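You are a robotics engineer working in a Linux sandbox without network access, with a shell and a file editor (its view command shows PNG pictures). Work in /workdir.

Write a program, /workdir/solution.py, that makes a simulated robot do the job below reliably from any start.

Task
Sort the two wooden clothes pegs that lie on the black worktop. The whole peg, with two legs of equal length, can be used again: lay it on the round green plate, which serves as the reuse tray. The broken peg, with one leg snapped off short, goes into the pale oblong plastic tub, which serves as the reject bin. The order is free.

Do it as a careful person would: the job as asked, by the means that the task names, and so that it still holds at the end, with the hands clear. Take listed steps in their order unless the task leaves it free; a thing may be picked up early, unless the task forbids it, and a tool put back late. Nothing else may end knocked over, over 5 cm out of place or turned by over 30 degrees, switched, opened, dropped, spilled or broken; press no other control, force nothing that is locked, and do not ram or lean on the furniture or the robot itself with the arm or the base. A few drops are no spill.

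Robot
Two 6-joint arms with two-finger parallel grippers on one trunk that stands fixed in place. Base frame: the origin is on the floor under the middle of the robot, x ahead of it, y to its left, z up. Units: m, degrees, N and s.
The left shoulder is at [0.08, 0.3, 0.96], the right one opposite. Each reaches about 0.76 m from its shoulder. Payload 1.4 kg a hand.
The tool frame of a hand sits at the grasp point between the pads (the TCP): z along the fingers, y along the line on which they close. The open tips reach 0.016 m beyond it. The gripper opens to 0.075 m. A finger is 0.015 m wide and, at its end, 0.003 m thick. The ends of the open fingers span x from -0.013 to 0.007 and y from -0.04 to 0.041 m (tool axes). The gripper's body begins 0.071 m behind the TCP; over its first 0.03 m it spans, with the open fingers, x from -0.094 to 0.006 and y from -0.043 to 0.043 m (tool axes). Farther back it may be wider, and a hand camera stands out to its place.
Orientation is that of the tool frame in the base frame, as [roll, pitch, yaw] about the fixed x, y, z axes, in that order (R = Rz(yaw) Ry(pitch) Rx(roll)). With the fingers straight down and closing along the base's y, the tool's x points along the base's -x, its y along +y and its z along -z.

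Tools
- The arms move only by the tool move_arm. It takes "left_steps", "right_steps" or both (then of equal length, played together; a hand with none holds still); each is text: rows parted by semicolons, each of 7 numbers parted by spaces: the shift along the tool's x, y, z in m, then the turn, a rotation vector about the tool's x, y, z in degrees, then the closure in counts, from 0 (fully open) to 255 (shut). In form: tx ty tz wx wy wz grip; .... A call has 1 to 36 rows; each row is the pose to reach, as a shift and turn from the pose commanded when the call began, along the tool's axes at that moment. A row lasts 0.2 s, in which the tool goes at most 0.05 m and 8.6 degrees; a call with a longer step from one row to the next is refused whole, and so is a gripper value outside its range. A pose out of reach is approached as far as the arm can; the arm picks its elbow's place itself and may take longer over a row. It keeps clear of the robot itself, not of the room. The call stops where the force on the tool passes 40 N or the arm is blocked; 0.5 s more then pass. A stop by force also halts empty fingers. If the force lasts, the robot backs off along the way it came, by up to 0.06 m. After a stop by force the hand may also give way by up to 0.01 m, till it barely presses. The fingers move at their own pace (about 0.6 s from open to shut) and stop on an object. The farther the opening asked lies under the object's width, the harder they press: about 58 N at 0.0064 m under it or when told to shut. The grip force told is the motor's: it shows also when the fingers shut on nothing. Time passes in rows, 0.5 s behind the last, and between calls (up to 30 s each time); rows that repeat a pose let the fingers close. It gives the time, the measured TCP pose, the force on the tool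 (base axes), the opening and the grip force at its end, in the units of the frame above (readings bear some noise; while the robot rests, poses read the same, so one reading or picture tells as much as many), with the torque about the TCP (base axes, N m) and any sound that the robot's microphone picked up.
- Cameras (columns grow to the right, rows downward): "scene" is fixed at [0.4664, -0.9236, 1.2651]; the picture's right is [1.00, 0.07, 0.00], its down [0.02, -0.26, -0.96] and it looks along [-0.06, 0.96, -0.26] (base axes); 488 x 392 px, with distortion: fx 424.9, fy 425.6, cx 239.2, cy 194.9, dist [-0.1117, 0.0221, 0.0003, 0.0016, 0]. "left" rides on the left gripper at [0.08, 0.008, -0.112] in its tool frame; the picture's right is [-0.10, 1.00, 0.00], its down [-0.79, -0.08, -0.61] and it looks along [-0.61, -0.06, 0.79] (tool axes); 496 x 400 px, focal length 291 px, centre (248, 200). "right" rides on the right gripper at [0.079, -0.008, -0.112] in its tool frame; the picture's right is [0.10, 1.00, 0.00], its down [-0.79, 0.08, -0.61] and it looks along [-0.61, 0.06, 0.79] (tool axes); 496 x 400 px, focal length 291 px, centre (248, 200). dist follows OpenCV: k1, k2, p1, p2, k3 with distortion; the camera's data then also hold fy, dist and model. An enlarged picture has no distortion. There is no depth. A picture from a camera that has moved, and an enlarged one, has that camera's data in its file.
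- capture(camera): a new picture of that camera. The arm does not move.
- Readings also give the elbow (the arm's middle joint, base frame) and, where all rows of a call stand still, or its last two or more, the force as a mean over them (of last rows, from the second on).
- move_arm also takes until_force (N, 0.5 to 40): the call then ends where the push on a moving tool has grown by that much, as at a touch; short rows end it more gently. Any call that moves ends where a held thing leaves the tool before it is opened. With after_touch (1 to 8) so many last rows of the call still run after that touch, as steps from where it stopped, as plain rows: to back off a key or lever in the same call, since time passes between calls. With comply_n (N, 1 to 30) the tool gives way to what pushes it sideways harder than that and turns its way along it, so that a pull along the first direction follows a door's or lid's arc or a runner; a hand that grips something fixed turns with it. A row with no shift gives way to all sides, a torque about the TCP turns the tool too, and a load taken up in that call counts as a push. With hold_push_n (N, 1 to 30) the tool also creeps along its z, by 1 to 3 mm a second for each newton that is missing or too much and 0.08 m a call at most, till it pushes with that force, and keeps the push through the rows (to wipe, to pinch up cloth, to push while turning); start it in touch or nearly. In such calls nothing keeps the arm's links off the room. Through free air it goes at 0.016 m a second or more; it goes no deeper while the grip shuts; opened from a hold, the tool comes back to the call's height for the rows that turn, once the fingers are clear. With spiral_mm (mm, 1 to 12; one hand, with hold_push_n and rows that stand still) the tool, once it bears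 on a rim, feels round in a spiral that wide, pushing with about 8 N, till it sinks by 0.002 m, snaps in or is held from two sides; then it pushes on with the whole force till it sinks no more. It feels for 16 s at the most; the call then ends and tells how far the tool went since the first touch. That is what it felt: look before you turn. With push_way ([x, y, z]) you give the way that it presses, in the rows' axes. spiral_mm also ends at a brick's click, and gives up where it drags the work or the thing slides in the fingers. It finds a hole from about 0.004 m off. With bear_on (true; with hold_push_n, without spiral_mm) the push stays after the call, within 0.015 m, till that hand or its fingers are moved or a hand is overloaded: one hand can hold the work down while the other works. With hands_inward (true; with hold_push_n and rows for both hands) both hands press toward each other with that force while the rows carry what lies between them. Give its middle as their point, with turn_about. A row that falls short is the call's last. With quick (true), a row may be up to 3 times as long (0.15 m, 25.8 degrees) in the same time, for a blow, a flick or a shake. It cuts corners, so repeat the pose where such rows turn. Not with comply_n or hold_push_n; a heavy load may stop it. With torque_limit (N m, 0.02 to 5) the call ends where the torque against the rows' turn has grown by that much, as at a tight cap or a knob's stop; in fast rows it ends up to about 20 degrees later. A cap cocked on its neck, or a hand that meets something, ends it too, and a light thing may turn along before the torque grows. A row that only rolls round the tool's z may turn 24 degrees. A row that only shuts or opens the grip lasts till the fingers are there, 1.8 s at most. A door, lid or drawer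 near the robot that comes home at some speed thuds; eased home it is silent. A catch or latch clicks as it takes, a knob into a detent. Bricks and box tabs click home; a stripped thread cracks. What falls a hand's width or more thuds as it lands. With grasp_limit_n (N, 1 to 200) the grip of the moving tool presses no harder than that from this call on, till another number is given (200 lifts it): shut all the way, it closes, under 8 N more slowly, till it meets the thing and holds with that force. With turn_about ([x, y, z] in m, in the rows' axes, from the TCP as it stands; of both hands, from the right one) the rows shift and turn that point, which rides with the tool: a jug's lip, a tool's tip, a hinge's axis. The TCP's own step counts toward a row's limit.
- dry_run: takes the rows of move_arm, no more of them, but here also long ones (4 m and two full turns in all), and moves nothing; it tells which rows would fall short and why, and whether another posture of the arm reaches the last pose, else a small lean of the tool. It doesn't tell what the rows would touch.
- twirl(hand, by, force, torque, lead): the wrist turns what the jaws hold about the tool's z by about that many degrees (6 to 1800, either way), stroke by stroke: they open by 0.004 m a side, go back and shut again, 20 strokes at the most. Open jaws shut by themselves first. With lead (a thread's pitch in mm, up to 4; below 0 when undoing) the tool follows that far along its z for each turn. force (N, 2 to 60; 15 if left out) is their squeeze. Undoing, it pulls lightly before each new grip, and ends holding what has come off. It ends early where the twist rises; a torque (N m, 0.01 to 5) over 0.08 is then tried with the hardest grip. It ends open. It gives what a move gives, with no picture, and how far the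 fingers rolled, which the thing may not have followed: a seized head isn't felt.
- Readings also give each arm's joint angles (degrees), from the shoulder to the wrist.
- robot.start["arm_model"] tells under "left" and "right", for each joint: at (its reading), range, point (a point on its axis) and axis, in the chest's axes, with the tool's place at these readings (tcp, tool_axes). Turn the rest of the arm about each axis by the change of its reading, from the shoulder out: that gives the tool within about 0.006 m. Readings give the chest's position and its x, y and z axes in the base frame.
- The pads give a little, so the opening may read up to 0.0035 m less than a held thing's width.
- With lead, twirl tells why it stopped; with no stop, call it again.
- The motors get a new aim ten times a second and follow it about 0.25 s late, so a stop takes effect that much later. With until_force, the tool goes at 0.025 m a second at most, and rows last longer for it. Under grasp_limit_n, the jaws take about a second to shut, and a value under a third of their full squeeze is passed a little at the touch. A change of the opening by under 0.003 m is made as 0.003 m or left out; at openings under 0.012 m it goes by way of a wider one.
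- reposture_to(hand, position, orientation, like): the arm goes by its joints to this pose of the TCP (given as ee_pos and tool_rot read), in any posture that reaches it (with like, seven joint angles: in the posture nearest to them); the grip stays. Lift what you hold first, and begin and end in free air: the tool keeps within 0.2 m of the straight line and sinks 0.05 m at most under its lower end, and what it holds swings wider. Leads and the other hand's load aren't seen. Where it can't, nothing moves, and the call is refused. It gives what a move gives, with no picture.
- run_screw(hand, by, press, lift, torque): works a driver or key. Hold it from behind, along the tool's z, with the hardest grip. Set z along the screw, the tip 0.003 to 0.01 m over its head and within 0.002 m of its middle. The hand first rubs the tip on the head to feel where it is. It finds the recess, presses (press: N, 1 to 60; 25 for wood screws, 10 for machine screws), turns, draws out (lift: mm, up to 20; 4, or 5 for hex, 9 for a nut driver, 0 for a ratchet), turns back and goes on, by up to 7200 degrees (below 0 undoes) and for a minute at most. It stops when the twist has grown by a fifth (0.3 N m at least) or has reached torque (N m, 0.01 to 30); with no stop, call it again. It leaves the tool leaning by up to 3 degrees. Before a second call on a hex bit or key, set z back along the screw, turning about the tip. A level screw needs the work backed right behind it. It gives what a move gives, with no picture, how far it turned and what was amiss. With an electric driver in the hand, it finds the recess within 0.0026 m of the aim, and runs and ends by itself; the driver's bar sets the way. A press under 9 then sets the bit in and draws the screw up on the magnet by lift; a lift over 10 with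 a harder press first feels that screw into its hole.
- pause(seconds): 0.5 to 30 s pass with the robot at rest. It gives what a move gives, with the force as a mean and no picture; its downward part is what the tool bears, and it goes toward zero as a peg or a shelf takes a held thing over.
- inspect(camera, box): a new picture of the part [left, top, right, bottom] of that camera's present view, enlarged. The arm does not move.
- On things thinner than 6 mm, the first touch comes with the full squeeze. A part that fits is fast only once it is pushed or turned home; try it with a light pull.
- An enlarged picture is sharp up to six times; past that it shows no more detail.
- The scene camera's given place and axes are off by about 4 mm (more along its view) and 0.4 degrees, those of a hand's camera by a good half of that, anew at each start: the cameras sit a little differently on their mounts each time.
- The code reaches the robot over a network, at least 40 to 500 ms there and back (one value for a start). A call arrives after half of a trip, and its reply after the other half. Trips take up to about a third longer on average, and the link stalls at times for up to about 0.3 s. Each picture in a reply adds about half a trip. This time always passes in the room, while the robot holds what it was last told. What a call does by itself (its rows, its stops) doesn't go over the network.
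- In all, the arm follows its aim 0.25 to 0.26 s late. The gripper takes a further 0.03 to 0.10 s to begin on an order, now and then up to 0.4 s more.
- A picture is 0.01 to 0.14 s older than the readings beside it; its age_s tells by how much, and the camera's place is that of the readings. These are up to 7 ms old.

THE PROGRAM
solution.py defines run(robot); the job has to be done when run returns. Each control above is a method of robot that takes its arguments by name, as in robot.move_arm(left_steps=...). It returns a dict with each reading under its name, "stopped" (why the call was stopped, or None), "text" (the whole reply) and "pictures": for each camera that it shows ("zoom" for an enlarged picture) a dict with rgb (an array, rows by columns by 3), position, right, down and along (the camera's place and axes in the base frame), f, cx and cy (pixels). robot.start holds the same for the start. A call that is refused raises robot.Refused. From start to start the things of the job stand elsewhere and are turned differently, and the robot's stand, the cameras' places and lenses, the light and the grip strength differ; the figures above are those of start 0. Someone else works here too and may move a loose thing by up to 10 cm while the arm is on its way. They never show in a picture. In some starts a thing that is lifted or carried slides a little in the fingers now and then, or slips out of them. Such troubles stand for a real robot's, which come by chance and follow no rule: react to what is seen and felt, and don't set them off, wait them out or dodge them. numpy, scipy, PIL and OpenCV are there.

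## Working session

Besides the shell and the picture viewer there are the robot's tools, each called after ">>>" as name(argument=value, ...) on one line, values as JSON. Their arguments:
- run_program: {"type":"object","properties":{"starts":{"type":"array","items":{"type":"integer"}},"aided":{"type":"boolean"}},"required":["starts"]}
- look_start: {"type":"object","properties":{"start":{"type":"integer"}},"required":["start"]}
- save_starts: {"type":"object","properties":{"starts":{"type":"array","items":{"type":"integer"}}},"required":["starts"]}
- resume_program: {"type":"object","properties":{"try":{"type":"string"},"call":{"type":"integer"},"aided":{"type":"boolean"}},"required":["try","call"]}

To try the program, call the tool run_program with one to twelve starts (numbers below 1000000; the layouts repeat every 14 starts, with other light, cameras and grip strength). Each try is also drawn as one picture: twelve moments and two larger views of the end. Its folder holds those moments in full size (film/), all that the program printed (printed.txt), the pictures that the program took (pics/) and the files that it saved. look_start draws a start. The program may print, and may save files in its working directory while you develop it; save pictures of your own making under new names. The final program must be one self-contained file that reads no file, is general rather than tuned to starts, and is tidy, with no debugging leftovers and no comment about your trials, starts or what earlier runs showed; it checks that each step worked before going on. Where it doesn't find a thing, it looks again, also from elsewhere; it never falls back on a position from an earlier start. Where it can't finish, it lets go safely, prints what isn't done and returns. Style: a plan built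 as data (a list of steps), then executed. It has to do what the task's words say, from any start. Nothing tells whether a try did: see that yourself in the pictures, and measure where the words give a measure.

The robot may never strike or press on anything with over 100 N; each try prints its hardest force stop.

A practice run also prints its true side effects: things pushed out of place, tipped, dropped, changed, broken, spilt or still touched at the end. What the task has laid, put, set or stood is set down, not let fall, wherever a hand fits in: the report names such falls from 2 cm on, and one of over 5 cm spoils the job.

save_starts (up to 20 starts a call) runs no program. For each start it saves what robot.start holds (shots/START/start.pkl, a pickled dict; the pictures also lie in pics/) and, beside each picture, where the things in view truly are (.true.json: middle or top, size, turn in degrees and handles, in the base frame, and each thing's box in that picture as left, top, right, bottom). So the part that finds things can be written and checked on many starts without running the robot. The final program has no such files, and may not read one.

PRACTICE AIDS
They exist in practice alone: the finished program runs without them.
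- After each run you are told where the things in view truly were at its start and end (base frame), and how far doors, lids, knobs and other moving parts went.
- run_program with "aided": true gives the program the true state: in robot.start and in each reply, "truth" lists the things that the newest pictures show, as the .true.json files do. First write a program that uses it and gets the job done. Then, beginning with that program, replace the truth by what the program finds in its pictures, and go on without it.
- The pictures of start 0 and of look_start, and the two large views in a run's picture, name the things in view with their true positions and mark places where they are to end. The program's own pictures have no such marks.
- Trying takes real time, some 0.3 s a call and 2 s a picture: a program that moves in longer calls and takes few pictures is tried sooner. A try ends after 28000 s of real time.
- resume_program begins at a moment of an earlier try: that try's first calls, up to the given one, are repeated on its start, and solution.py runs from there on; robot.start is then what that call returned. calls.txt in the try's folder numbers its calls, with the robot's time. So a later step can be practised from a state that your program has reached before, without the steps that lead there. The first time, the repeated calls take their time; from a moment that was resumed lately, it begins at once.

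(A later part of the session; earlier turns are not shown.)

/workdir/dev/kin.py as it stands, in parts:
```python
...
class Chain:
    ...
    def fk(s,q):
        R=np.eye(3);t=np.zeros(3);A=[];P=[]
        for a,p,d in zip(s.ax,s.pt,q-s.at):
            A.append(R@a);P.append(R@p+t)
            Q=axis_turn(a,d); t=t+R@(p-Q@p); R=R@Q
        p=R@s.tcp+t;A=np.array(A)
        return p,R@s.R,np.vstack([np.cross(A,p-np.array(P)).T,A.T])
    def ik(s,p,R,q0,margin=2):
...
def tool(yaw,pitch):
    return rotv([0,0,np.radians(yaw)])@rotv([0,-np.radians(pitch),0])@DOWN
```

View /workdir/dev/v.png

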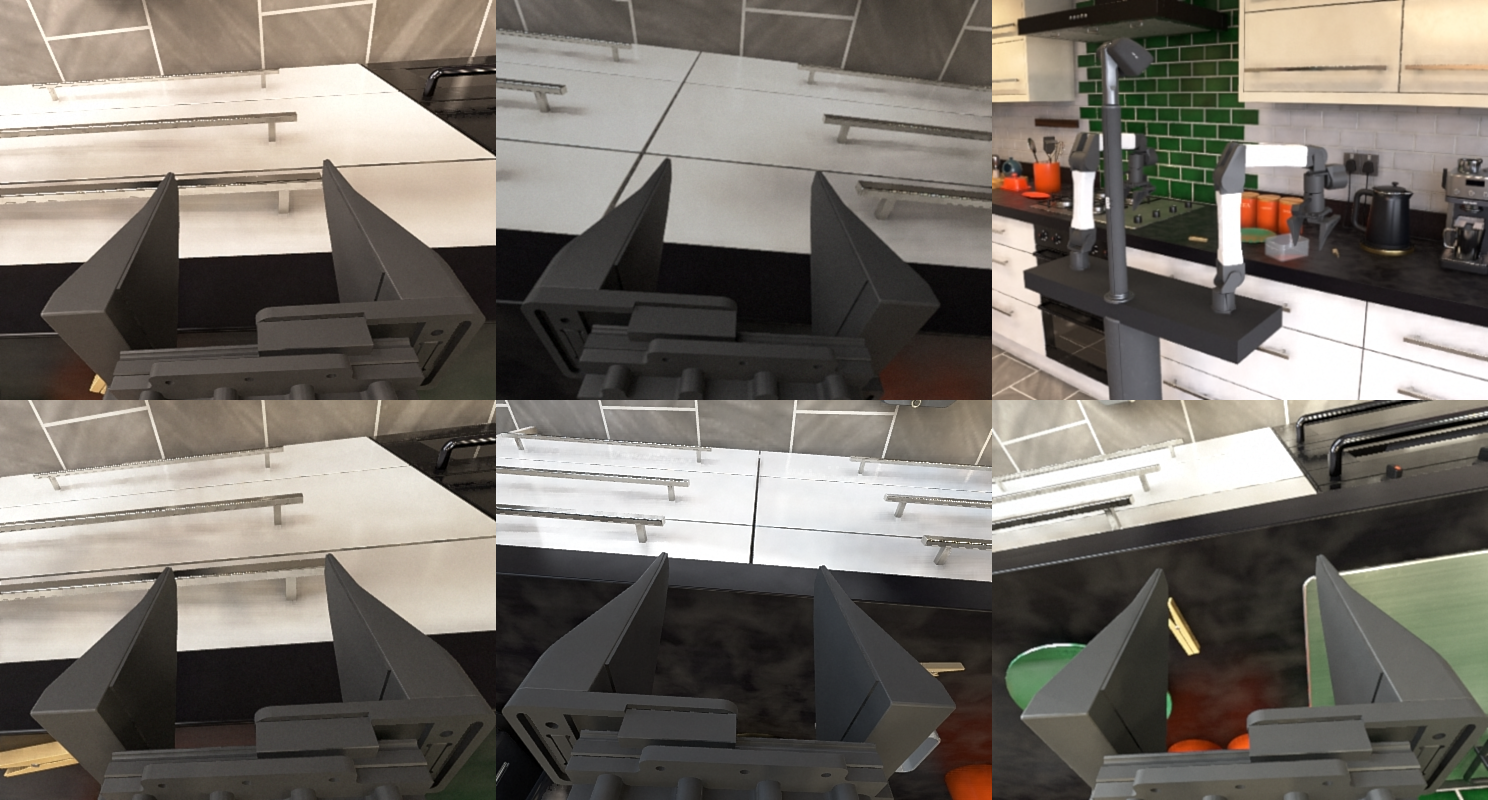

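```bash
cd /workdir; cat > dev/explore_head.py <<'EOF'
import pickle
class Arm:
    def __init__(s,robot,side,log):
        s.robot=robot;s.side=side;s.log=log
        s.chain=Chain(robot.start,side); s.note(robot.start)
        s.cp,s.cR=s.p.copy(),s.R.copy(); s.grip=0
    def note(s,r):
        s.p=np.array(r[s.side+'_ee_pos']);s.R=Rot.from_euler('xyz',r[s.side+'_tool_rot'],degrees=True).as_matrix()
        s.q=np.radians(r[s.side+'_joint angles'])[s.chain.use]
    def go(s,p,R,grip=None,step=.03,tag='',**kw):
        if grip is not None: s.grip=grip
        d=s.cR.T@(np.array(p)-s.cp);w=Rot.from_matrix(s.cR.T@R).as_rotvec(degrees=True)
        n=int(max(np.linalg.norm(d)/step,np.linalg.norm(w)/6))+1
        rows=[np.r_[d,w]*k/n for k in range(1,n+1)]
        txt='; '.join(' '.join('%.5f'%x for x in r)+' %d'%s.grip for r in rows)
        r=s.robot.move_arm(**{s.side+'_steps':txt},**kw)
        s.cp,s.cR=np.array(p,float),R.copy(); s.note(r)
        r['tag']=tag;r['side']=s.side;r['cmd']=(s.cp,s.cR);s.log.append(r)
        print(tag,s.side,'t',r['time'],'err',np.round((s.p-s.cp)*1000,1),np.round(Rot.from_matrix(s.R@R.T).as_rotvec(degrees=True),1),'F',r[s.side+'_ft_force'],r['stopped'],list(r.get('pictures',{})))
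        return r
EOF
cat > dev/ex1.py <<'EOF'
def run(robot):
    log=[robot.start]
    T={t['name']:t for t in robot.start['truth']} if isinstance(robot.start['truth'],list) else {t['name']:t for t in robot.start['truth']['things']}
    for side,sg,name in (('left',1,'wooden clothes peg'),('right',-1,'broken clothes peg')):
        a=Arm(robot,side,log)
        if a.p[2]<1.0: a.go([a.p[0],a.p[1],1.02],a.R,tag='up')
        r=a.go([.27,sg*.27,1.14],tool(-sg*10,30),grip=255,tag='survey')
        if side=='left': print(r['text'])
        a.go([.27,sg*.17,1.14],tool(-sg*25,30),tag='survey2')
        a.go([.33,sg*.2,1.09],tool(-sg*15,20),tag='survey3')
        c=np.array(T[name]['centre'])
        yaw=(T[name]['yaw']+90)%180-90
        az=np.degrees(np.arctan2(c[1]-sg*.3,c[0]-.06))
        u=np.array([np.cos(np.radians(az)),np.sin(np.radians(az)),0])
        a.go(c-u*.04+[0,0,.12],tool(az,15),grip=0,tag='near')
        a.go(c+[0,0,.07],tool(yaw,15),tag='hover')
        r=robot.inspect(camera=side,box=[124,60,372,260]);r['tag']='zoom';r['side']=side;log.append(r)
        if side=='left': print(r['text'])
        a.go(c+[0,0,.04],tool(yaw,15),grip=120,tag='low')
        a.go(c+[0,0,.10],tool(yaw,15),grip=0,tag='hover')
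        a.go([.27,sg*.3,1.1],tool(0,25),tag='home')
    pickle.dump(log,open('log.pkl','wb'))
EOF
cat dev/kin.py dev/explore_head.py dev/ex1.py > solution.py
```

```text
(no output)
```

>>> run_program(starts=[7], aided=true)

```text
start 7: the program ran to its end; ended at 29 s after 18 calls; force stops 0; side effects: none; picture: runs/002_start7/film.png
truly, at the start (base frame, m): wooden clothes peg middle [0.424, 0.221, 0.914], turned -171.0 degrees; side plate top [0.505, 0.088, 0.915], turned 173.0 degrees; broken clothes peg middle [0.355, -0.293, 0.915], turned -76.0 degrees; empty food tub middle [0.47, -0.139, 0.94], turned 84.0 degrees; hob front left knob middle [0.46, 0.4, 0.93], turned to 0.0 degrees (shut 0.0, open 160.0); double oven main temperature dial middle [0.35, 0.475, 0.798], turned to 0.0 degrees (shut 0.0, open 260.0); side plate middle [0.505, 0.088, 0.921], turned 173.0 degrees; double oven main function dial middle [0.35, 0.575, 0.798], turned to 0.0 degrees (shut 0.0, open 180.0); wooden canister lid middle [0.7, 0.262, 1.034], turned -90.0 degrees; orange canister middle [0.7, 0.262, 0.971], turned -76.0 degrees; wooden canister lid middle [0.7, 0.163, 1.034], turned -90.0 degrees; orange canister middle [0.7, 0.163, 0.971], turned -76.0 degrees
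truly, at the end (base frame, m): wooden clothes peg middle [0.424, 0.221, 0.914], turned -171.0 degrees; side plate top [0.505, 0.088, 0.915], turned 173.0 degrees; broken clothes peg middle [0.355, -0.293, 0.915], turned -76.0 degrees; empty food tub middle [0.47, -0.139, 0.94], turned 84.0 degrees; hob front left knob middle [0.46, 0.4, 0.93], turned to 0.0 degrees (shut 0.0, open 160.0); double oven main temperature dial middle [0.35, 0.475, 0.798], turned to 0.0 degrees (shut 0.0, open 260.0); side plate middle [0.505, 0.088, 0.921], turned 173.0 degrees; double oven main function dial middle [0.35, 0.575, 0.798], turned to 0.0 degrees (shut 0.0, open 180.0); wooden canister lid middle [0.7, 0.262, 1.034], turned -90.0 degrees
truly, parts that move: hob front left knob turns from 0 (shut) to 160 (open) degrees: 0 at the start, 0 to 0 on the way, 0 at the end; double oven main temperature dial turns from 0 (shut) to 260 (open) degrees: 0 at the start, 0 to 0 on the way, 0 at the end; double oven main function dial turns from 0 (shut) to 180 (open) degrees: 0 at the start, 0 to 0 on the way, 0 at the end; pan top drawer slides from 0 (shut) to 445 (open) mm: 0 at the start, 0 to 0 on the way, 0 at the end
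survey left t 1.9 err [ 0.2  0.8 -2.8] [-0.1  1.1  0.4] F [-0.8, 1.6, -4.7] None []
time: 1.9
left_ee_pos: [0.2702, 0.2708, 1.1372]
left_tool_rot: [-179.7, 28.9, 170.5]
left_ft_force: [-0.8, 1.6, -4.7]
left_wrist_torque: [-0.02, -0.05, 0.04]
left_opening: 0.0
left_gripper_force: 42.1
left_joint angles: [7.2, -18.1, 0.0, 83.1, 86.1, 88.6, -2.0]
left_elbow: [-0.0021, 0.3081, 1.2111]
right_ee_pos: [0.2379, -0.462, 1.0345]
right_tool_rot: [-179.7, 0.3, 179.8]
right_ft_force: [0.9, -1.1, 1.0]
right_wrist_torque: [-0.01, -0.01, 0.02]
right_opening: 0.0749
right_gripper_force: 0.1
right_joint angles: [-36.2, 1.4, 0.0, 90.7, 87.5, 90.0, -36.0]
right_elbow: [0.081, -0.3149, 1.224]
left joints allow a turn about the tool's z of: [130.0, -130.0]
chest position: [-0.0001, 0.0, 0.9601]
chest axes: [[1.0, 0.0, 0.0], [0.0, 1.0, 0.0], [0.0, 0.0, 1.0]]
survey2 left t 3.8 err [-1.4  1.6 -0.8] [0.3 0.5 0.1] F [0.3, -0.7, 1.4] None []
survey3 left t 5.2 err [-3.7  0.3 -1.8] [ 0.4  0.2 -0.1] F [-0.2, -0.2, -0.7] None []
near left t 6.6 err [-1.2  0.   0.9] [ 0.2  0.1 -0. ] F [-0.5, -0.9, 1.2] None []
hover left t 8.2 err [-0.8 -2.1  3.8] [-0.4 -0.4 -0.5] F [-4.7, 1.3, -1.2] None []
2.00 times; it has an f, cx and cy of its own
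low left t 10.0 err [ 0.2 -2.4  4.8] [-0.5 -0.3 -0.4] F [1.9, -0.3, 2.2] None []
hover left t 11.3 err [-0.7 -1.5  0.8] [-0.5 -0.3 -0.3] F [-6.7, 0.6, -4.2] None []
home left t 13.5 err [2.3 0.4 0. ] [ 0.3 -0.6  0.2] F [1.6, -1.3, 0.5] None []
survey right t 14.7 err [ -25.5 -162.3  -90.4] [-2.7 24.6 -8.3] F [4.3, -2.4, 4.2] None []
survey2 right t 16.1 err [ -19.5 -212.7  -95.8] [ -4.2  24.1 -16.1] F [-1.6, -1.8, 0.6] None []
survey3 right t 17.4 err [ -53.4 -226.3 -109.6] [ -4.   23.1 -15.5] F [-2.1, 2.4, -0.4] None []
near right t 19.0 err [ -97.2 -220.7  -86.7] [ -4.1  23.4 -15.8] F [0.2, 1.0, 1.3] None []
hover right t 22.4 err [-124.3 -231.9  -99.8] [ -4.   23.5 -15.6] F [-1.8, 0.9, 0.3] None []
low right t 24.1 err [-133.1 -232.2  -95.4] [ -4.   23.4 -16.1] F [1.0, 0.5, 1.0] None []
hover right t 25.6 err [-113.2 -231.8 -106.1] [ -3.9  24.3 -16.1] F [-2.4, 0.9, -1.4] None []
home right t 28.9 err [ -67.8 -205.8  -81.4] [ -4.   24.5 -15.8] F [-1.3, 3.5, -4.5] None []
```

```bash
cd /workdir; ls runs runs/002_start7 runs/002_start7/pics; cut -c1-400 runs/002_start7/calls.txt | sed -n 9,13p; python3 -c "
import pickle
L=pickle.load(open('runs/002_start7/log.pkl','rb'))
for r in L[10:12]: print(r['tag'],r['text'][-900:]);print(r.keys())
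print(L[6].keys(), L[6]['pictures'].keys(), L[6].get('truth'))
"
```

```text
runs:
002_start7

runs/002_start7:
calls.txt
film
film.png
log.pkl
pics
printed.txt
solution.py

runs/002_start7/pics:
000_left.json
000_left.png
000_right.json
000_right.png
000_scene.json
000_scene.png
007_zoom.json
007_zoom.png
019_zoom.json
019_zoom.png
9 13.5 s move_arm
10 14.7 s move_arm
11 16.1 s move_arm
12 17.4 s move_arm
13 19.0 s move_arm
survey ft_ee_pos: [0.2719, 0.3005, 1.0998]
left_tool_rot: [179.7, 25.5, -179.9]
left_ft_force: [1.3, -1.3, 2.1]
left_wrist_torque: [0.02, -0.06, 0.04]
left_opening: 0.0749
left_gripper_force: 0.1
left_joint angles: [0.2, -19.9, 0.0, 93.3, 81.0, 90.5, 0.3]
left_elbow: [-0.0098, 0.3001, 1.2081]
right_ee_pos: [0.2445, -0.4323, 1.0496]
right_tool_rot: [-179.8, 5.3, -178.4]
right_ft_force: [4.3, -2.4, 4.2]
right_wrist_torque: [-0.03, 0.0, 0.02]
right_opening: 0.0
right_gripper_force: 38.6
right_joint angles: [-31.6, -4.0, 0.0, 91.7, 87.7, 87.3, -33.0]
right_elbow: [0.0609, -0.3009, 1.2232]
right hand out of reach, approached as far as the arm can: row 2 (row 2: joint 4 at its end (1 is at the shoulder); short by 0.02 m and 2.0 degrees)
right joints allow a turn about the tool's z of: [120.0, -50.0]
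chest position: [-0.0001, 0.0, 0.9601]
chest axes: [[1.0, 0.0, 0.0], [0.0, 1.0, 0.0], [0.0, 0.0, 1.0]]
dict_keys(['stopped', 'text', 'time', 'left_ee_pos', 'left_tool_rot', 'left_ft_force', 'left_wrist_torque', 'left_opening', 'left_gripper_force', 'left_joint angles', 'left_elbow', 'right_ee_pos', 'right_tool_rot', 'right_ft_force', 'right_wrist_torque', 'right_opening', 'right_gripper_force', 'right_joint angles', 'right_elbow', 'right hand out of reach, approached as far as the arm can', "right joints allow a turn about the tool's z of", 'chest position', 'chest axes', 'truth', 'pictures', 'tag', 'side', 'cmd'])
survey2 ft_ee_pos: [0.2719, 0.3005, 1.0998]
left_tool_rot: [179.7, 25.5, -179.9]
left_ft_force: [0.8, -0.6, 1.1]
left_wrist_torque: [-0.01, -0.07, 0.0]
left_opening: 0.0749
left_gripper_force: 0.1
left_joint angles: [0.2, -19.9, 0.0, 93.3, 81.0, 90.5, 0.3]
left_elbow: [-0.0098, 0.3001, 1.2081]
right_ee_pos: [0.2505, -0.3827, 1.0442]
right_tool_rot: [177.1, 5.8, -172.3]
right_ft_force: [-1.6, -1.8, 0.6]
right_wrist_torque: [-0.03, 0.05, 0.06]
right_opening: 0.0
right_gripper_force: 38.3
right_joint angles: [-21.8, -7.2, 0.0, 95.8, 87.7, 84.7, -29.4]
right_elbow: [0.0479, -0.295, 1.222]
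right hand out of reach, approached as far as the arm can: row 3 (row 3: joint 4 at its end (1 is at the shoulder); short by 0.025 m and 4.0 degrees)
right joints allow a turn about the tool's z of: [100.0, -40.0]
chest position: [-0.0001, 0.0, 0.9601]
chest axes: [[1.0, 0.0, 0.0], [0.0, 1.0, 0.0], [0.0, 0.0, 1.0]]
dict_keys(['stopped', 'text', 'time', 'left_ee_pos', 'left_tool_rot', 'left_ft_force', 'left_wrist_torque', 'left_opening', 'left_gripper_force', 'left_joint angles', 'left_elbow', 'right_ee_pos', 'right_tool_rot', 'right_ft_force', 'right_wrist_torque', 'right_opening', 'right_gripper_force', 'right_joint angles', 'right_elbow', 'right hand out of reach, approached as far as the arm can', "right joints allow a turn about the tool's z of", 'chest position', 'chest axes', 'truth', 'pictures', 'tag', 'side', 'cmd'])
dict_keys(['stopped', 'text', '2.00 times; it has an f, cx and cy of its own', 'truth', 'pictures', 'tag', 'side']) dict_keys(['zoom']) [{'name': 'wooden clothes peg', 'centre': [0.424, 0.221, 0.914], 'size': [0.072, 0.013, 0.009], 'yaw': -171.0, 'tilt': 0, 'foot_top_z': [0.91, 0.919]}, {'name': 'side plate', 'top': [0.505, 0.088, 0.915], 'size': [0.098, 0.098], 'yaw': 173.0}, {'name': 'broken clothes peg', 'centre': [0.355, -0.293, 0.915], 'size': [0.072, 0.014, 0.009], 'yaw': -76.0, 'tilt': 0, 'foot_top_z': [0.91, 0.919]}, {'name': 'empty food tub', 'centre': [0.47, -0.139, 0.94], 'size': [0.125, 0.1, 0.06], 'yaw': 84.0, 'tilt': 0, 'foot_top_z': [0.91, 0.97]}, {'name': 'side plate', 'centre': [0.505, 0.088, 0.921], 'size': [0.19, 0.19, 0.022], 'yaw': 173.0, 'tilt': 0, 'foot_top_z': [0.91, 0.932]}, {'name': 'hob front left knob', 'centre': [0.46, 0.4, 0.93], 'handles': [[0.46, 0.4, 0.933]], 'moves': 'turns', 'axis': [0.0, 0.0, -1.0], 'pivot': [0.46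, 0.4, 0.916], 'now': 0.0, 'shut_open': [0.0, 160.0]}, {'name': 'orange canister', 'centre': [0.7, 0.262, 0.971], 'size': [0.094, 0.094, 0.122], 'yaw': -76.0, 'tilt': 0, 'foot_top_z': [0.91, 1.032]}, {'name': 'wooden canister lid', 'centre': [0.7, 0.262, 1.034], 'size': [0.096, 0.096, 0.017], 'yaw': -90.0, 'tilt': 0, 'foot_top_z': [1.026, 1.043]}, {'name': 'orange canister', 'centre': [0.7, 0.163, 0.971], 'size': [0.094, 0.094, 0.122], 'yaw': -76.0, 'tilt': 0, 'foot_top_z': [0.91, 1.032]}, {'name': 'wooden canister lid', 'centre': [0.7, 0.163, 1.034], 'size': [0.096, 0.096, 0.017], 'yaw': -90.0, 'tilt': 0, 'foot_top_z': [1.026, 1.043]}, {'name': 'orange canister', 'centre': [0.7, 0.064, 0.971], 'size': [0.094, 0.094, 0.122], 'yaw': -76.0, 'tilt': 0, 'foot_top_z': [0.91, 1.032]}, {'name': 'wooden canister lid', 'centre': [0.7, 0.064, 1.035], 'size': [0.096, 0.096, 0.017], 'yaw': -90.0, 'tilt': 0, 'foot_top_z': [1.026, 1.043]}, {'name': 'double oven main temperature dial', 'centre': [0.35, 0.475, 0.798], 'handles': [[0.344, 0.475, 0.798]], 'moves': 'turns', 'axis': [1.0, 0.0, 0.0], 'pivot': [0.36, 0.475, 0.798], 'now': 0.0, 'shut_open': [0.0, 260.0]}, {'name': 'double oven main function dial', 'centre': [0.35, 0.575, 0.798], 'handles': [[0.344, 0.575, 0.798]], 'moves': 'turns', 'axis': [1.0, 0.0, 0.0], 'pivot': [0.36, 0.575, 0.798], 'now': 0.0, 'shut_open': [0.0, 180.0]}, {'name': 'pan top drawer', 'centre': [0.569, -0.109, 0.744], 'handles': [[0.326, -0.109, 0.768]], 'moves': 'slides', 'axis': [-1.0, 0.0, 0.0], 'now': 0.0, 'shut_open': [0.0, 0.445]}]
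```

View /workdir/runs/002_start7/film.png

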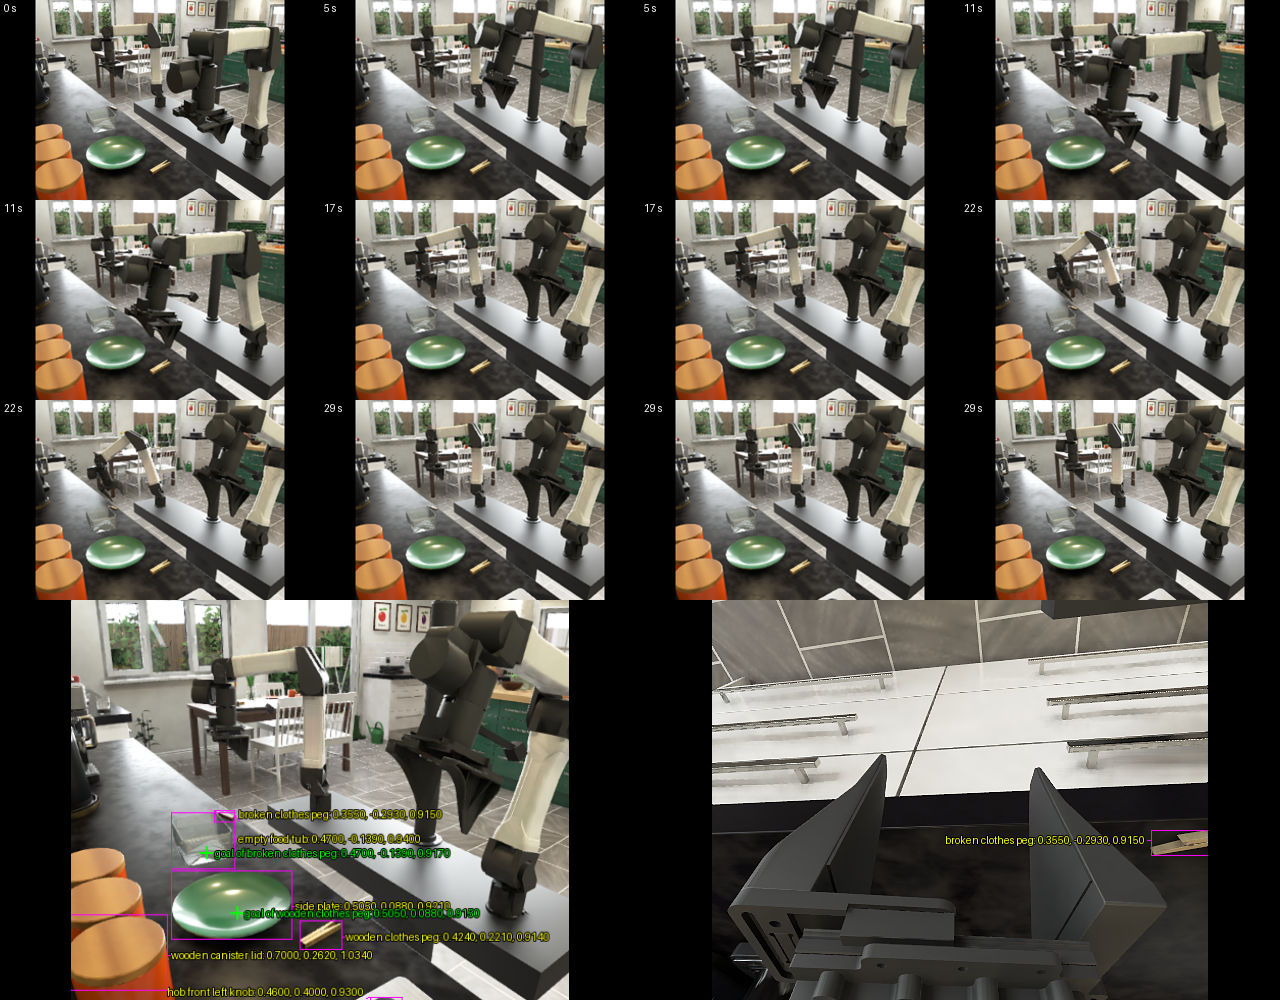

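```bash
cd /workdir; cat > dev/explore_head.py <<'EOF'
import pickle
class Arm:
    def __init__(s,robot,side,log):
        s.robot=robot;s.side=side;s.log=log
        s.chain=Chain(robot.start,side); s.note(robot.start)
        s.cp,s.cR=s.p.copy(),s.R.copy(); s.grip=0
    def note(s,r):
        s.last=r
        s.p=np.array(r[s.side+'_ee_pos']);s.R=Rot.from_euler('xyz',r[s.side+'_tool_rot'],degrees=True).as_matrix()
        s.q=np.radians(r[s.side+'_joint angles'])[s.chain.use]
    def go(s,p,R,grip=None,step=.03,tag='',straight=False,quiet=True,**kw):
        if grip is not None: s.grip=grip
        p=np.array(p,float)
        d=s.cR.T@(p-s.cp);w=Rot.from_matrix(s.cR.T@R).as_rotvec(degrees=True)
        n=int(max(np.linalg.norm(d)/step,np.linalg.norm(w)/5))+1
        if straight: rows=[np.r_[d,w]*k/n for k in range(1,n+1)]
        else:
            q0,_=s.chain.ik(s.cp,s.cR,s.q,0);q1,ok=s.chain.ik(p,R,q0,1)
            if not ok:
                print('unreachable',tag);p,R,_=s.chain.fk(q1)
            rows=[]
            for k in range(1,n+1):
                pk,Rk,_=s.chain.fk(q0+(q1-q0)*k/n)
                rows.append(np.r_[s.cR.T@(pk-s.cp),Rot.from_matrix(s.cR.T@Rk).as_rotvec(degrees=True)])
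        txt='; '.join(' '.join('%.5f'%x for x in r)+' %d'%s.grip for r in rows)
        r=s.robot.move_arm(**{s.side+'_steps':txt},**kw)
        s.cp,s.cR=np.array(p,float),R.copy(); s.note(r)
        r['tag']=tag;r['side']=s.side;r['cmd']=(s.cp,s.cR);s.log.append(r)
        bad=[k+str(r[k]) for k in r if 'reach' in k]
        if bad or r['stopped'] or not quiet: print(tag,s.side,'t',r['time'],'err',np.round((s.p-s.cp)*1000,1),np.round(Rot.from_matrix(s.R@R.T).as_rotvec(degrees=True),1),'F',r[s.side+'_ft_force'],r['stopped'],bad)
        if bad or r['stopped']: s.cp,s.cR=s.p.copy(),s.R.copy()
        return r
    def snap(s,tag,box=None):
        r=s.robot.capture(camera=s.side) if box is None else s.robot.inspect(camera=s.side,box=box)
        r['tag']=tag;r['side']=s.side;r['state']={k:v for k,v in s.last.items() if k not in('pictures','text')};s.log.append(r)
EOF
cat > dev/ex1.py <<'EOF'
def run(robot):
    log=[robot.start]
    T={t['name']:t for t in robot.start['truth']}
    for side,sg,name,dest in (('left',1,'wooden clothes peg','side plate'),('right',-1,'broken clothes peg','empty food tub')):
        a=Arm(robot,side,log)
        if a.p[2]<1.0: a.go([a.p[0]-.01,a.p[1],1.01],a.R,tag='up',straight=True)
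        a.go([.26,sg*.29,1.13],tool(-sg*5,30),grip=255,tag='survey');a.snap('s1')
        a.go([.26,sg*.17,1.13],tool(-sg*25,30),tag='survey2');a.snap('s2')
        c=np.array(T[dest]['centre'])
        az=np.degrees(np.arctan2(c[1]-sg*.3,c[0]-.06))
        u=np.array([np.cos(np.radians(az)),np.sin(np.radians(az)),0])
        c[2]=1.07
        a.go(c-u*.12,tool(az,30),tag='dest');a.snap('dest')
        c=np.array(T[name]['centre'])
        yaw=(T[name]['yaw']+90)%180-90
        az=np.degrees(np.arctan2(c[1]-sg*.3,c[0]-.06))
        u=np.array([np.cos(np.radians(az)),np.sin(np.radians(az)),0])
        a.go(c-u*.06+[0,0,.11],tool(az,20),grip=0,tag='near');a.snap('near')
        a.go(c+[0,0,.055],tool(yaw,15),tag='hover');a.snap('hover')
        a.snap('zoom',[124,20,372,220])
        a.go(c+[0,0,.09],tool(yaw,15),tag='hover')
        a.go([.26,sg*.3,1.1],tool(0,25),tag='home')
    pickle.dump(log,open('log.pkl','wb'))
EOF
cat dev/kin.py dev/explore_head.py dev/ex1.py > solution.py
```

```text
(no output)
```

>>> run_program(starts=[7,1,0], aided=true)

```text
start 7: the program ran to its end; ended at 34 s after 26 calls; force stops 0; side effects: none; picture: runs/003_start7/film.png
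truly, at the start (base frame, m): wooden clothes peg middle [0.424, 0.221, 0.914], turned -171.0 degrees; side plate top [0.505, 0.088, 0.915], turned 173.0 degrees; broken clothes peg middle [0.355, -0.293, 0.915], turned -76.0 degrees; empty food tub middle [0.47, -0.139, 0.94], turned 84.0 degrees; hob front left knob middle [0.46, 0.4, 0.93], turned to 0.0 degrees (shut 0.0, open 160.0); double oven main temperature dial middle [0.35, 0.475, 0.798], turned to 0.0 degrees (shut 0.0, open 260.0); side plate middle [0.505, 0.088, 0.921], turned 173.0 degrees; double oven main function dial middle [0.35, 0.575, 0.798], turned to 0.0 degrees (shut 0.0, open 180.0); wooden canister lid middle [0.7, 0.262, 1.034], turned -90.0 degrees; orange canister middle [0.7, 0.262, 0.971], turned -76.0 degrees; wooden canister lid middle [0.7, 0.163, 1.034], turned -90.0 degrees; orange canister middle [0.7, 0.163, 0.971], turned -76.0 degrees
truly, at the end (base frame, m): wooden clothes peg middle [0.424, 0.221, 0.914], turned -171.0 degrees; side plate top [0.505, 0.088, 0.915], turned 173.0 degrees; broken clothes peg middle [0.355, -0.293, 0.915], turned -76.0 degrees; empty food tub middle [0.47, -0.139, 0.94], turned 84.0 degrees; hob front left knob middle [0.46, 0.4, 0.93], turned to 0.0 degrees (shut 0.0, open 160.0); side plate middle [0.505, 0.088, 0.921], turned 173.0 degrees; hob back left knob middle [0.577, 0.4, 0.93], turned to 0.0 degrees (shut 0.0, open 160.0); wooden canister lid middle [0.7, 0.262, 1.034], turned -90.0 degrees
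truly, parts that move: hob front left knob turns from 0 (shut) to 160 (open) degrees: 0 at the start, 0 to 0 on the way, 0 at the end; double oven main temperature dial turns from 0 (shut) to 260 (open) degrees: 0 at the start, 0 to 0 on the way, 0 at the end; double oven main function dial turns from 0 (shut) to 180 (open) degrees: 0 at the start, 0 to 0 on the way, 0 at the end; hob back left knob turns from 0 (shut) to 160 (open) degrees: 0 at the start, 0 to 0 on the way, 0 at the end; pan top drawer slides from 0 (shut) to 445 (open) mm: 0 at the start, 0 to 0 on the way, 0 at the end; hob back right knob turns from 0 (shut) to 160 (open) degrees: 0 at the start, 0 to 0 on the way, 0 at the end; hob front right knob turns from 0 (shut) to 160 (open) degrees: 0 at the start, 0 to 0 on the way, 0 at the end

start 1: the program ran to its end; ended at 30 s after 28 calls; force stops 0; side effects: none; picture: runs/003_start1/film.png
truly, at the start (base frame, m): wooden clothes peg middle [0.404, 0.22, 0.914], turned 144.0 degrees; side plate top [0.558, 0.044, 0.915], turned 99.0 degrees; broken clothes peg middle [0.413, -0.227, 0.915], turned -20.0 degrees; empty food tub middle [0.553, -0.203, 0.94], turned -149.0 degrees; side plate middle [0.558, 0.044, 0.921], turned 99.0 degrees; hob front left knob middle [0.51, 0.6, 0.93], turned to 0.0 degrees (shut 0.0, open 160.0); pan top drawer middle [0.619, 0.091, 0.744], slid to 0.0 (shut 0.0, open 0.445); hob back left knob middle [0.627, 0.6, 0.93], turned to 0.0 degrees (shut 0.0, open 160.0)
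truly, at the end (base frame, m): wooden clothes peg middle [0.404, 0.22, 0.914], turned 144.0 degrees; side plate top [0.558, 0.044, 0.915], turned 99.0 degrees; broken clothes peg middle [0.413, -0.227, 0.915], turned -20.0 degrees; empty food tub middle [0.553, -0.203, 0.94], turned -149.0 degrees; hob front left knob middle [0.51, 0.6, 0.93], turned to 0.0 degrees (shut 0.0, open 160.0); side plate middle [0.558, 0.044, 0.921], turned 99.0 degrees
truly, parts that move: hob front left knob turns from 0 (shut) to 160 (open) degrees: 0 at the start, 0 to 0 on the way, 0 at the end; pan top drawer slides from 0 (shut) to 445 (open) mm: 0 at the start, 0 to 0 on the way, 0 at the end; hob back left knob turns from 0 (shut) to 160 (open) degrees: 0 at the start, 0 to 0 on the way, 0 at the end; kettle lid turns from 0 (shut) to 82 (open) degrees: -0 at the start, -0 to -0 on the way, -0 at the end

start 0: the program ran to its end; ended at 28 s after 26 calls; force stops 0; side effects: none; picture: runs/003_start0/film.png
truly, at the start (base frame, m): wooden clothes peg middle [0.433, 0.091, 0.914], turned 162.0 degrees; side plate top [0.52, -0.061, 0.915], turned -90.0 degrees; broken clothes peg middle [0.43, -0.386, 0.915], turned -17.0 degrees; empty food tub middle [0.416, -0.242, 0.94], turned -102.0 degrees; hob front left knob middle [0.46, 0.4, 0.93], turned to 0.0 degrees (shut 0.0, open 160.0); double oven main temperature dial middle [0.35, 0.475, 0.798], turned to 0.0 degrees (shut 0.0, open 260.0); hob back left knob middle [0.577, 0.4, 0.93], turned to 0.0 degrees (shut 0.0, open 160.0); double oven main function dial middle [0.35, 0.575, 0.798], turned to 0.0 degrees (shut 0.0, open 180.0); hob back right knob middle [0.693, 0.4, 0.93],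 turned to 0.0 degrees (shut 0.0, open 160.0); side plate middle [0.52, -0.061, 0.921], turned -90.0 degrees
truly, at the end (base frame, m): wooden clothes peg middle [0.433, 0.091, 0.914], turned 162.0 degrees; side plate top [0.52, -0.061, 0.915], turned -90.0 degrees; broken clothes peg middle [0.43, -0.386, 0.915], turned -17.0 degrees; empty food tub middle [0.416, -0.242, 0.94], turned -102.0 degrees; hob front left knob middle [0.46, 0.4, 0.93], turned to 0.0 degrees (shut 0.0, open 160.0); hob back left knob middle [0.577, 0.4, 0.93], turned to 0.0 degrees (shut 0.0, open 160.0); side plate middle [0.52, -0.061, 0.921], turned -90.0 degrees
truly, parts that move: hob front left knob turns from 0 (shut) to 160 (open) degrees: 0 at the start, 0 to 0 on the way, 0 at the end; double oven main temperature dial turns from 0 (shut) to 260 (open) degrees: 0 at the start, 0 to 0 on the way, 0 at the end; hob back left knob turns from 0 (shut) to 160 (open) degrees: 0 at the start, 0 to 0 on the way, 0 at the end; double oven main function dial turns from 0 (shut) to 180 (open) degrees: 0 at the start, 0 to 0 on the way, 0 at the end; hob back right knob turns from 0 (shut) to 160 (open) degrees: 0 at the start, 0 to 0 on the way, 0 at the end; pan top drawer slides from 0 (shut) to 445 (open) mm: 0 at the start, 0 to 0 on the way, 0 at the end; kettle lid turns from 0 (shut) to 82 (open) degrees: -0 at the start, -0 to -0 on the way, -0 at the end; kettle switch turns from 0 (shut) to 14 (open) degrees: 0 at the start, 0 to 0 on the way, 0 at the end
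```

```bash
cd /workdir; cat > dev/sheet.py <<'EOF'
import sys,pickle,cv2,numpy as np
def sheet(ims,cols,path,w=496,h=400):
    ims=[cv2.resize(i,(w,h),interpolation=cv2.INTER_AREA) if i.shape[:2]!=(h,w) else i for i in ims]
    while len(ims)%cols: ims.append(np.zeros_like(ims[0]))
    cv2.imwrite(path,np.vstack([np.hstack(ims[i:i+cols]) for i in range(0,len(ims),cols)]))
if __name__=='__main__':
    L=pickle.load(open(sys.argv[1]+'/log.pkl','rb'))
    ims=[]
    for r in L[1:]:
        for c,p in r.get('pictures',{}).items():
            im=p['rgb'][...,::-1].copy();cv2.putText(im,r['tag']+' '+r['side'],(5,20),0,.6,(0,255,255),2);ims.append(im)
    sheet(ims,4,'dev/v.png')
EOF
python3 dev/sheet.py runs/003_start7; python3 -c "
import pickle
L=pickle.load(open('runs/003_start7/log.pkl','rb'))
print(L[2]['text']);print({k:(v.shape if k=='rgb' else v) for k,v in L[2]['pictures']['left'].items()});print(L[2]['truth'][:2])
print([{k:(v.shape if k=='rgb' else v) for k,v in r['pictures']['zoom'].items()} for r in L if 'zoom' in r.get('pictures',{})])
"; ls runs/003_start7/pics | head
```

```text
taken
{'position': array([0.1363, 0.3082, 1.1878]), 'right': array([0.1678, 0.9846, 0.0479]), 'down': array([ 0.372 , -0.1082,  0.9219]), 'along': array([ 0.9129, -0.1369, -0.3845]), 'f': 291.1, 'cx': 248.0, 'cy': 200.0, 'age_s': 0.038, 'rgb': (400, 496, 3)}
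[{'name': 'wooden clothes peg', 'centre': [0.424, 0.221, 0.914], 'size': [0.072, 0.013, 0.009], 'yaw': -171.0, 'tilt': 0, 'foot_top_z': [0.91, 0.919]}, {'name': 'side plate', 'top': [0.505, 0.088, 0.915], 'size': [0.098, 0.098], 'yaw': 173.0}]
[{'position': array([0.3155, 0.2126, 1.0577]), 'right': array([-0.0531,  0.9983,  0.0225]), 'down': array([0.6082, 0.0144, 0.7937]), 'along': array([ 0.792 ,  0.0557, -0.608 ]), 'f': 582.2, 'cx': 248.0, 'cy': 360.0, 'age_s': 0.034, 'rgb': (400, 496, 3)}, {'position': array([ 0.3202, -0.1926,  1.0578]), 'right': array([ 0.9419,  0.3352, -0.0208]), 'down': array([ 0.2202, -0.5698,  0.7917]), 'along': array([ 0.2535, -0.7503, -0.6106]), 'f': 582.2, 'cx': 248.0, 'cy': 360.0, 'age_s': 0.032, 'rgb': (400, 496, 3)}]
000_left.json
000_left.png
000_right.json
000_right.png
000_scene.json
000_scene.png
002_left.json
002_left.png
004_left.json
004_left.png
```

View /workdir/dev/v.png

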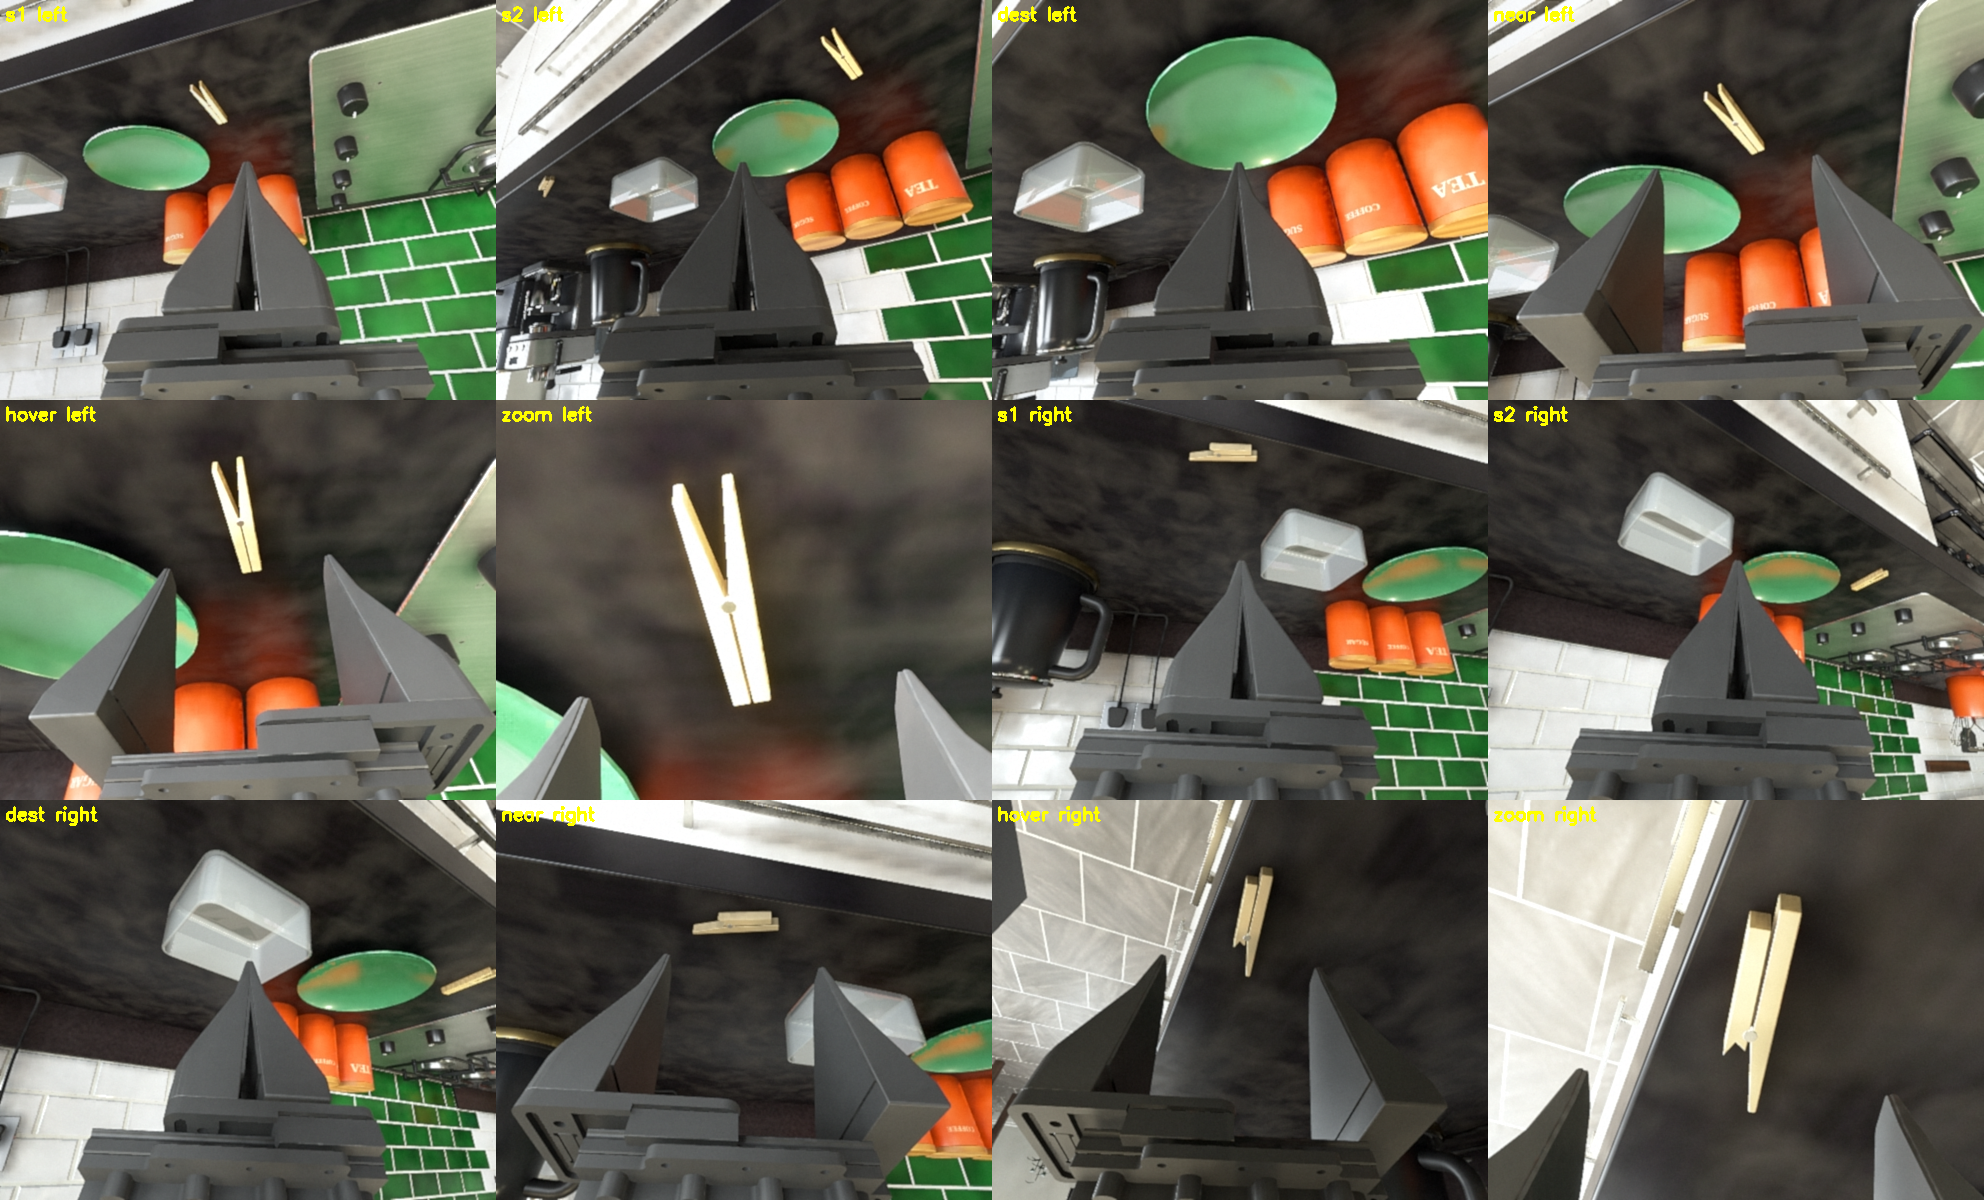

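```bash
cd /workdir; python3 -c "
import sys;sys.path.insert(0,'dev')
from sheet import *
ims=[]
for s in (1,0):
    L=pickle.load(open(f'runs/003_start{s}/log.pkl','rb'))
    for r in L[1:]:
        for c,p in r.get('pictures',{}).items():
            if r['tag'] in('s1','dest','zoom'):
                im=p['rgb'][...,::-1].copy();cv2.putText(im,r['tag']+' '+r['side'],(5,20),0,.6,(0,255,255),2);ims.append(im)
sheet(ims,4,'dev/v.png')
"
```

```text
(no output)
```

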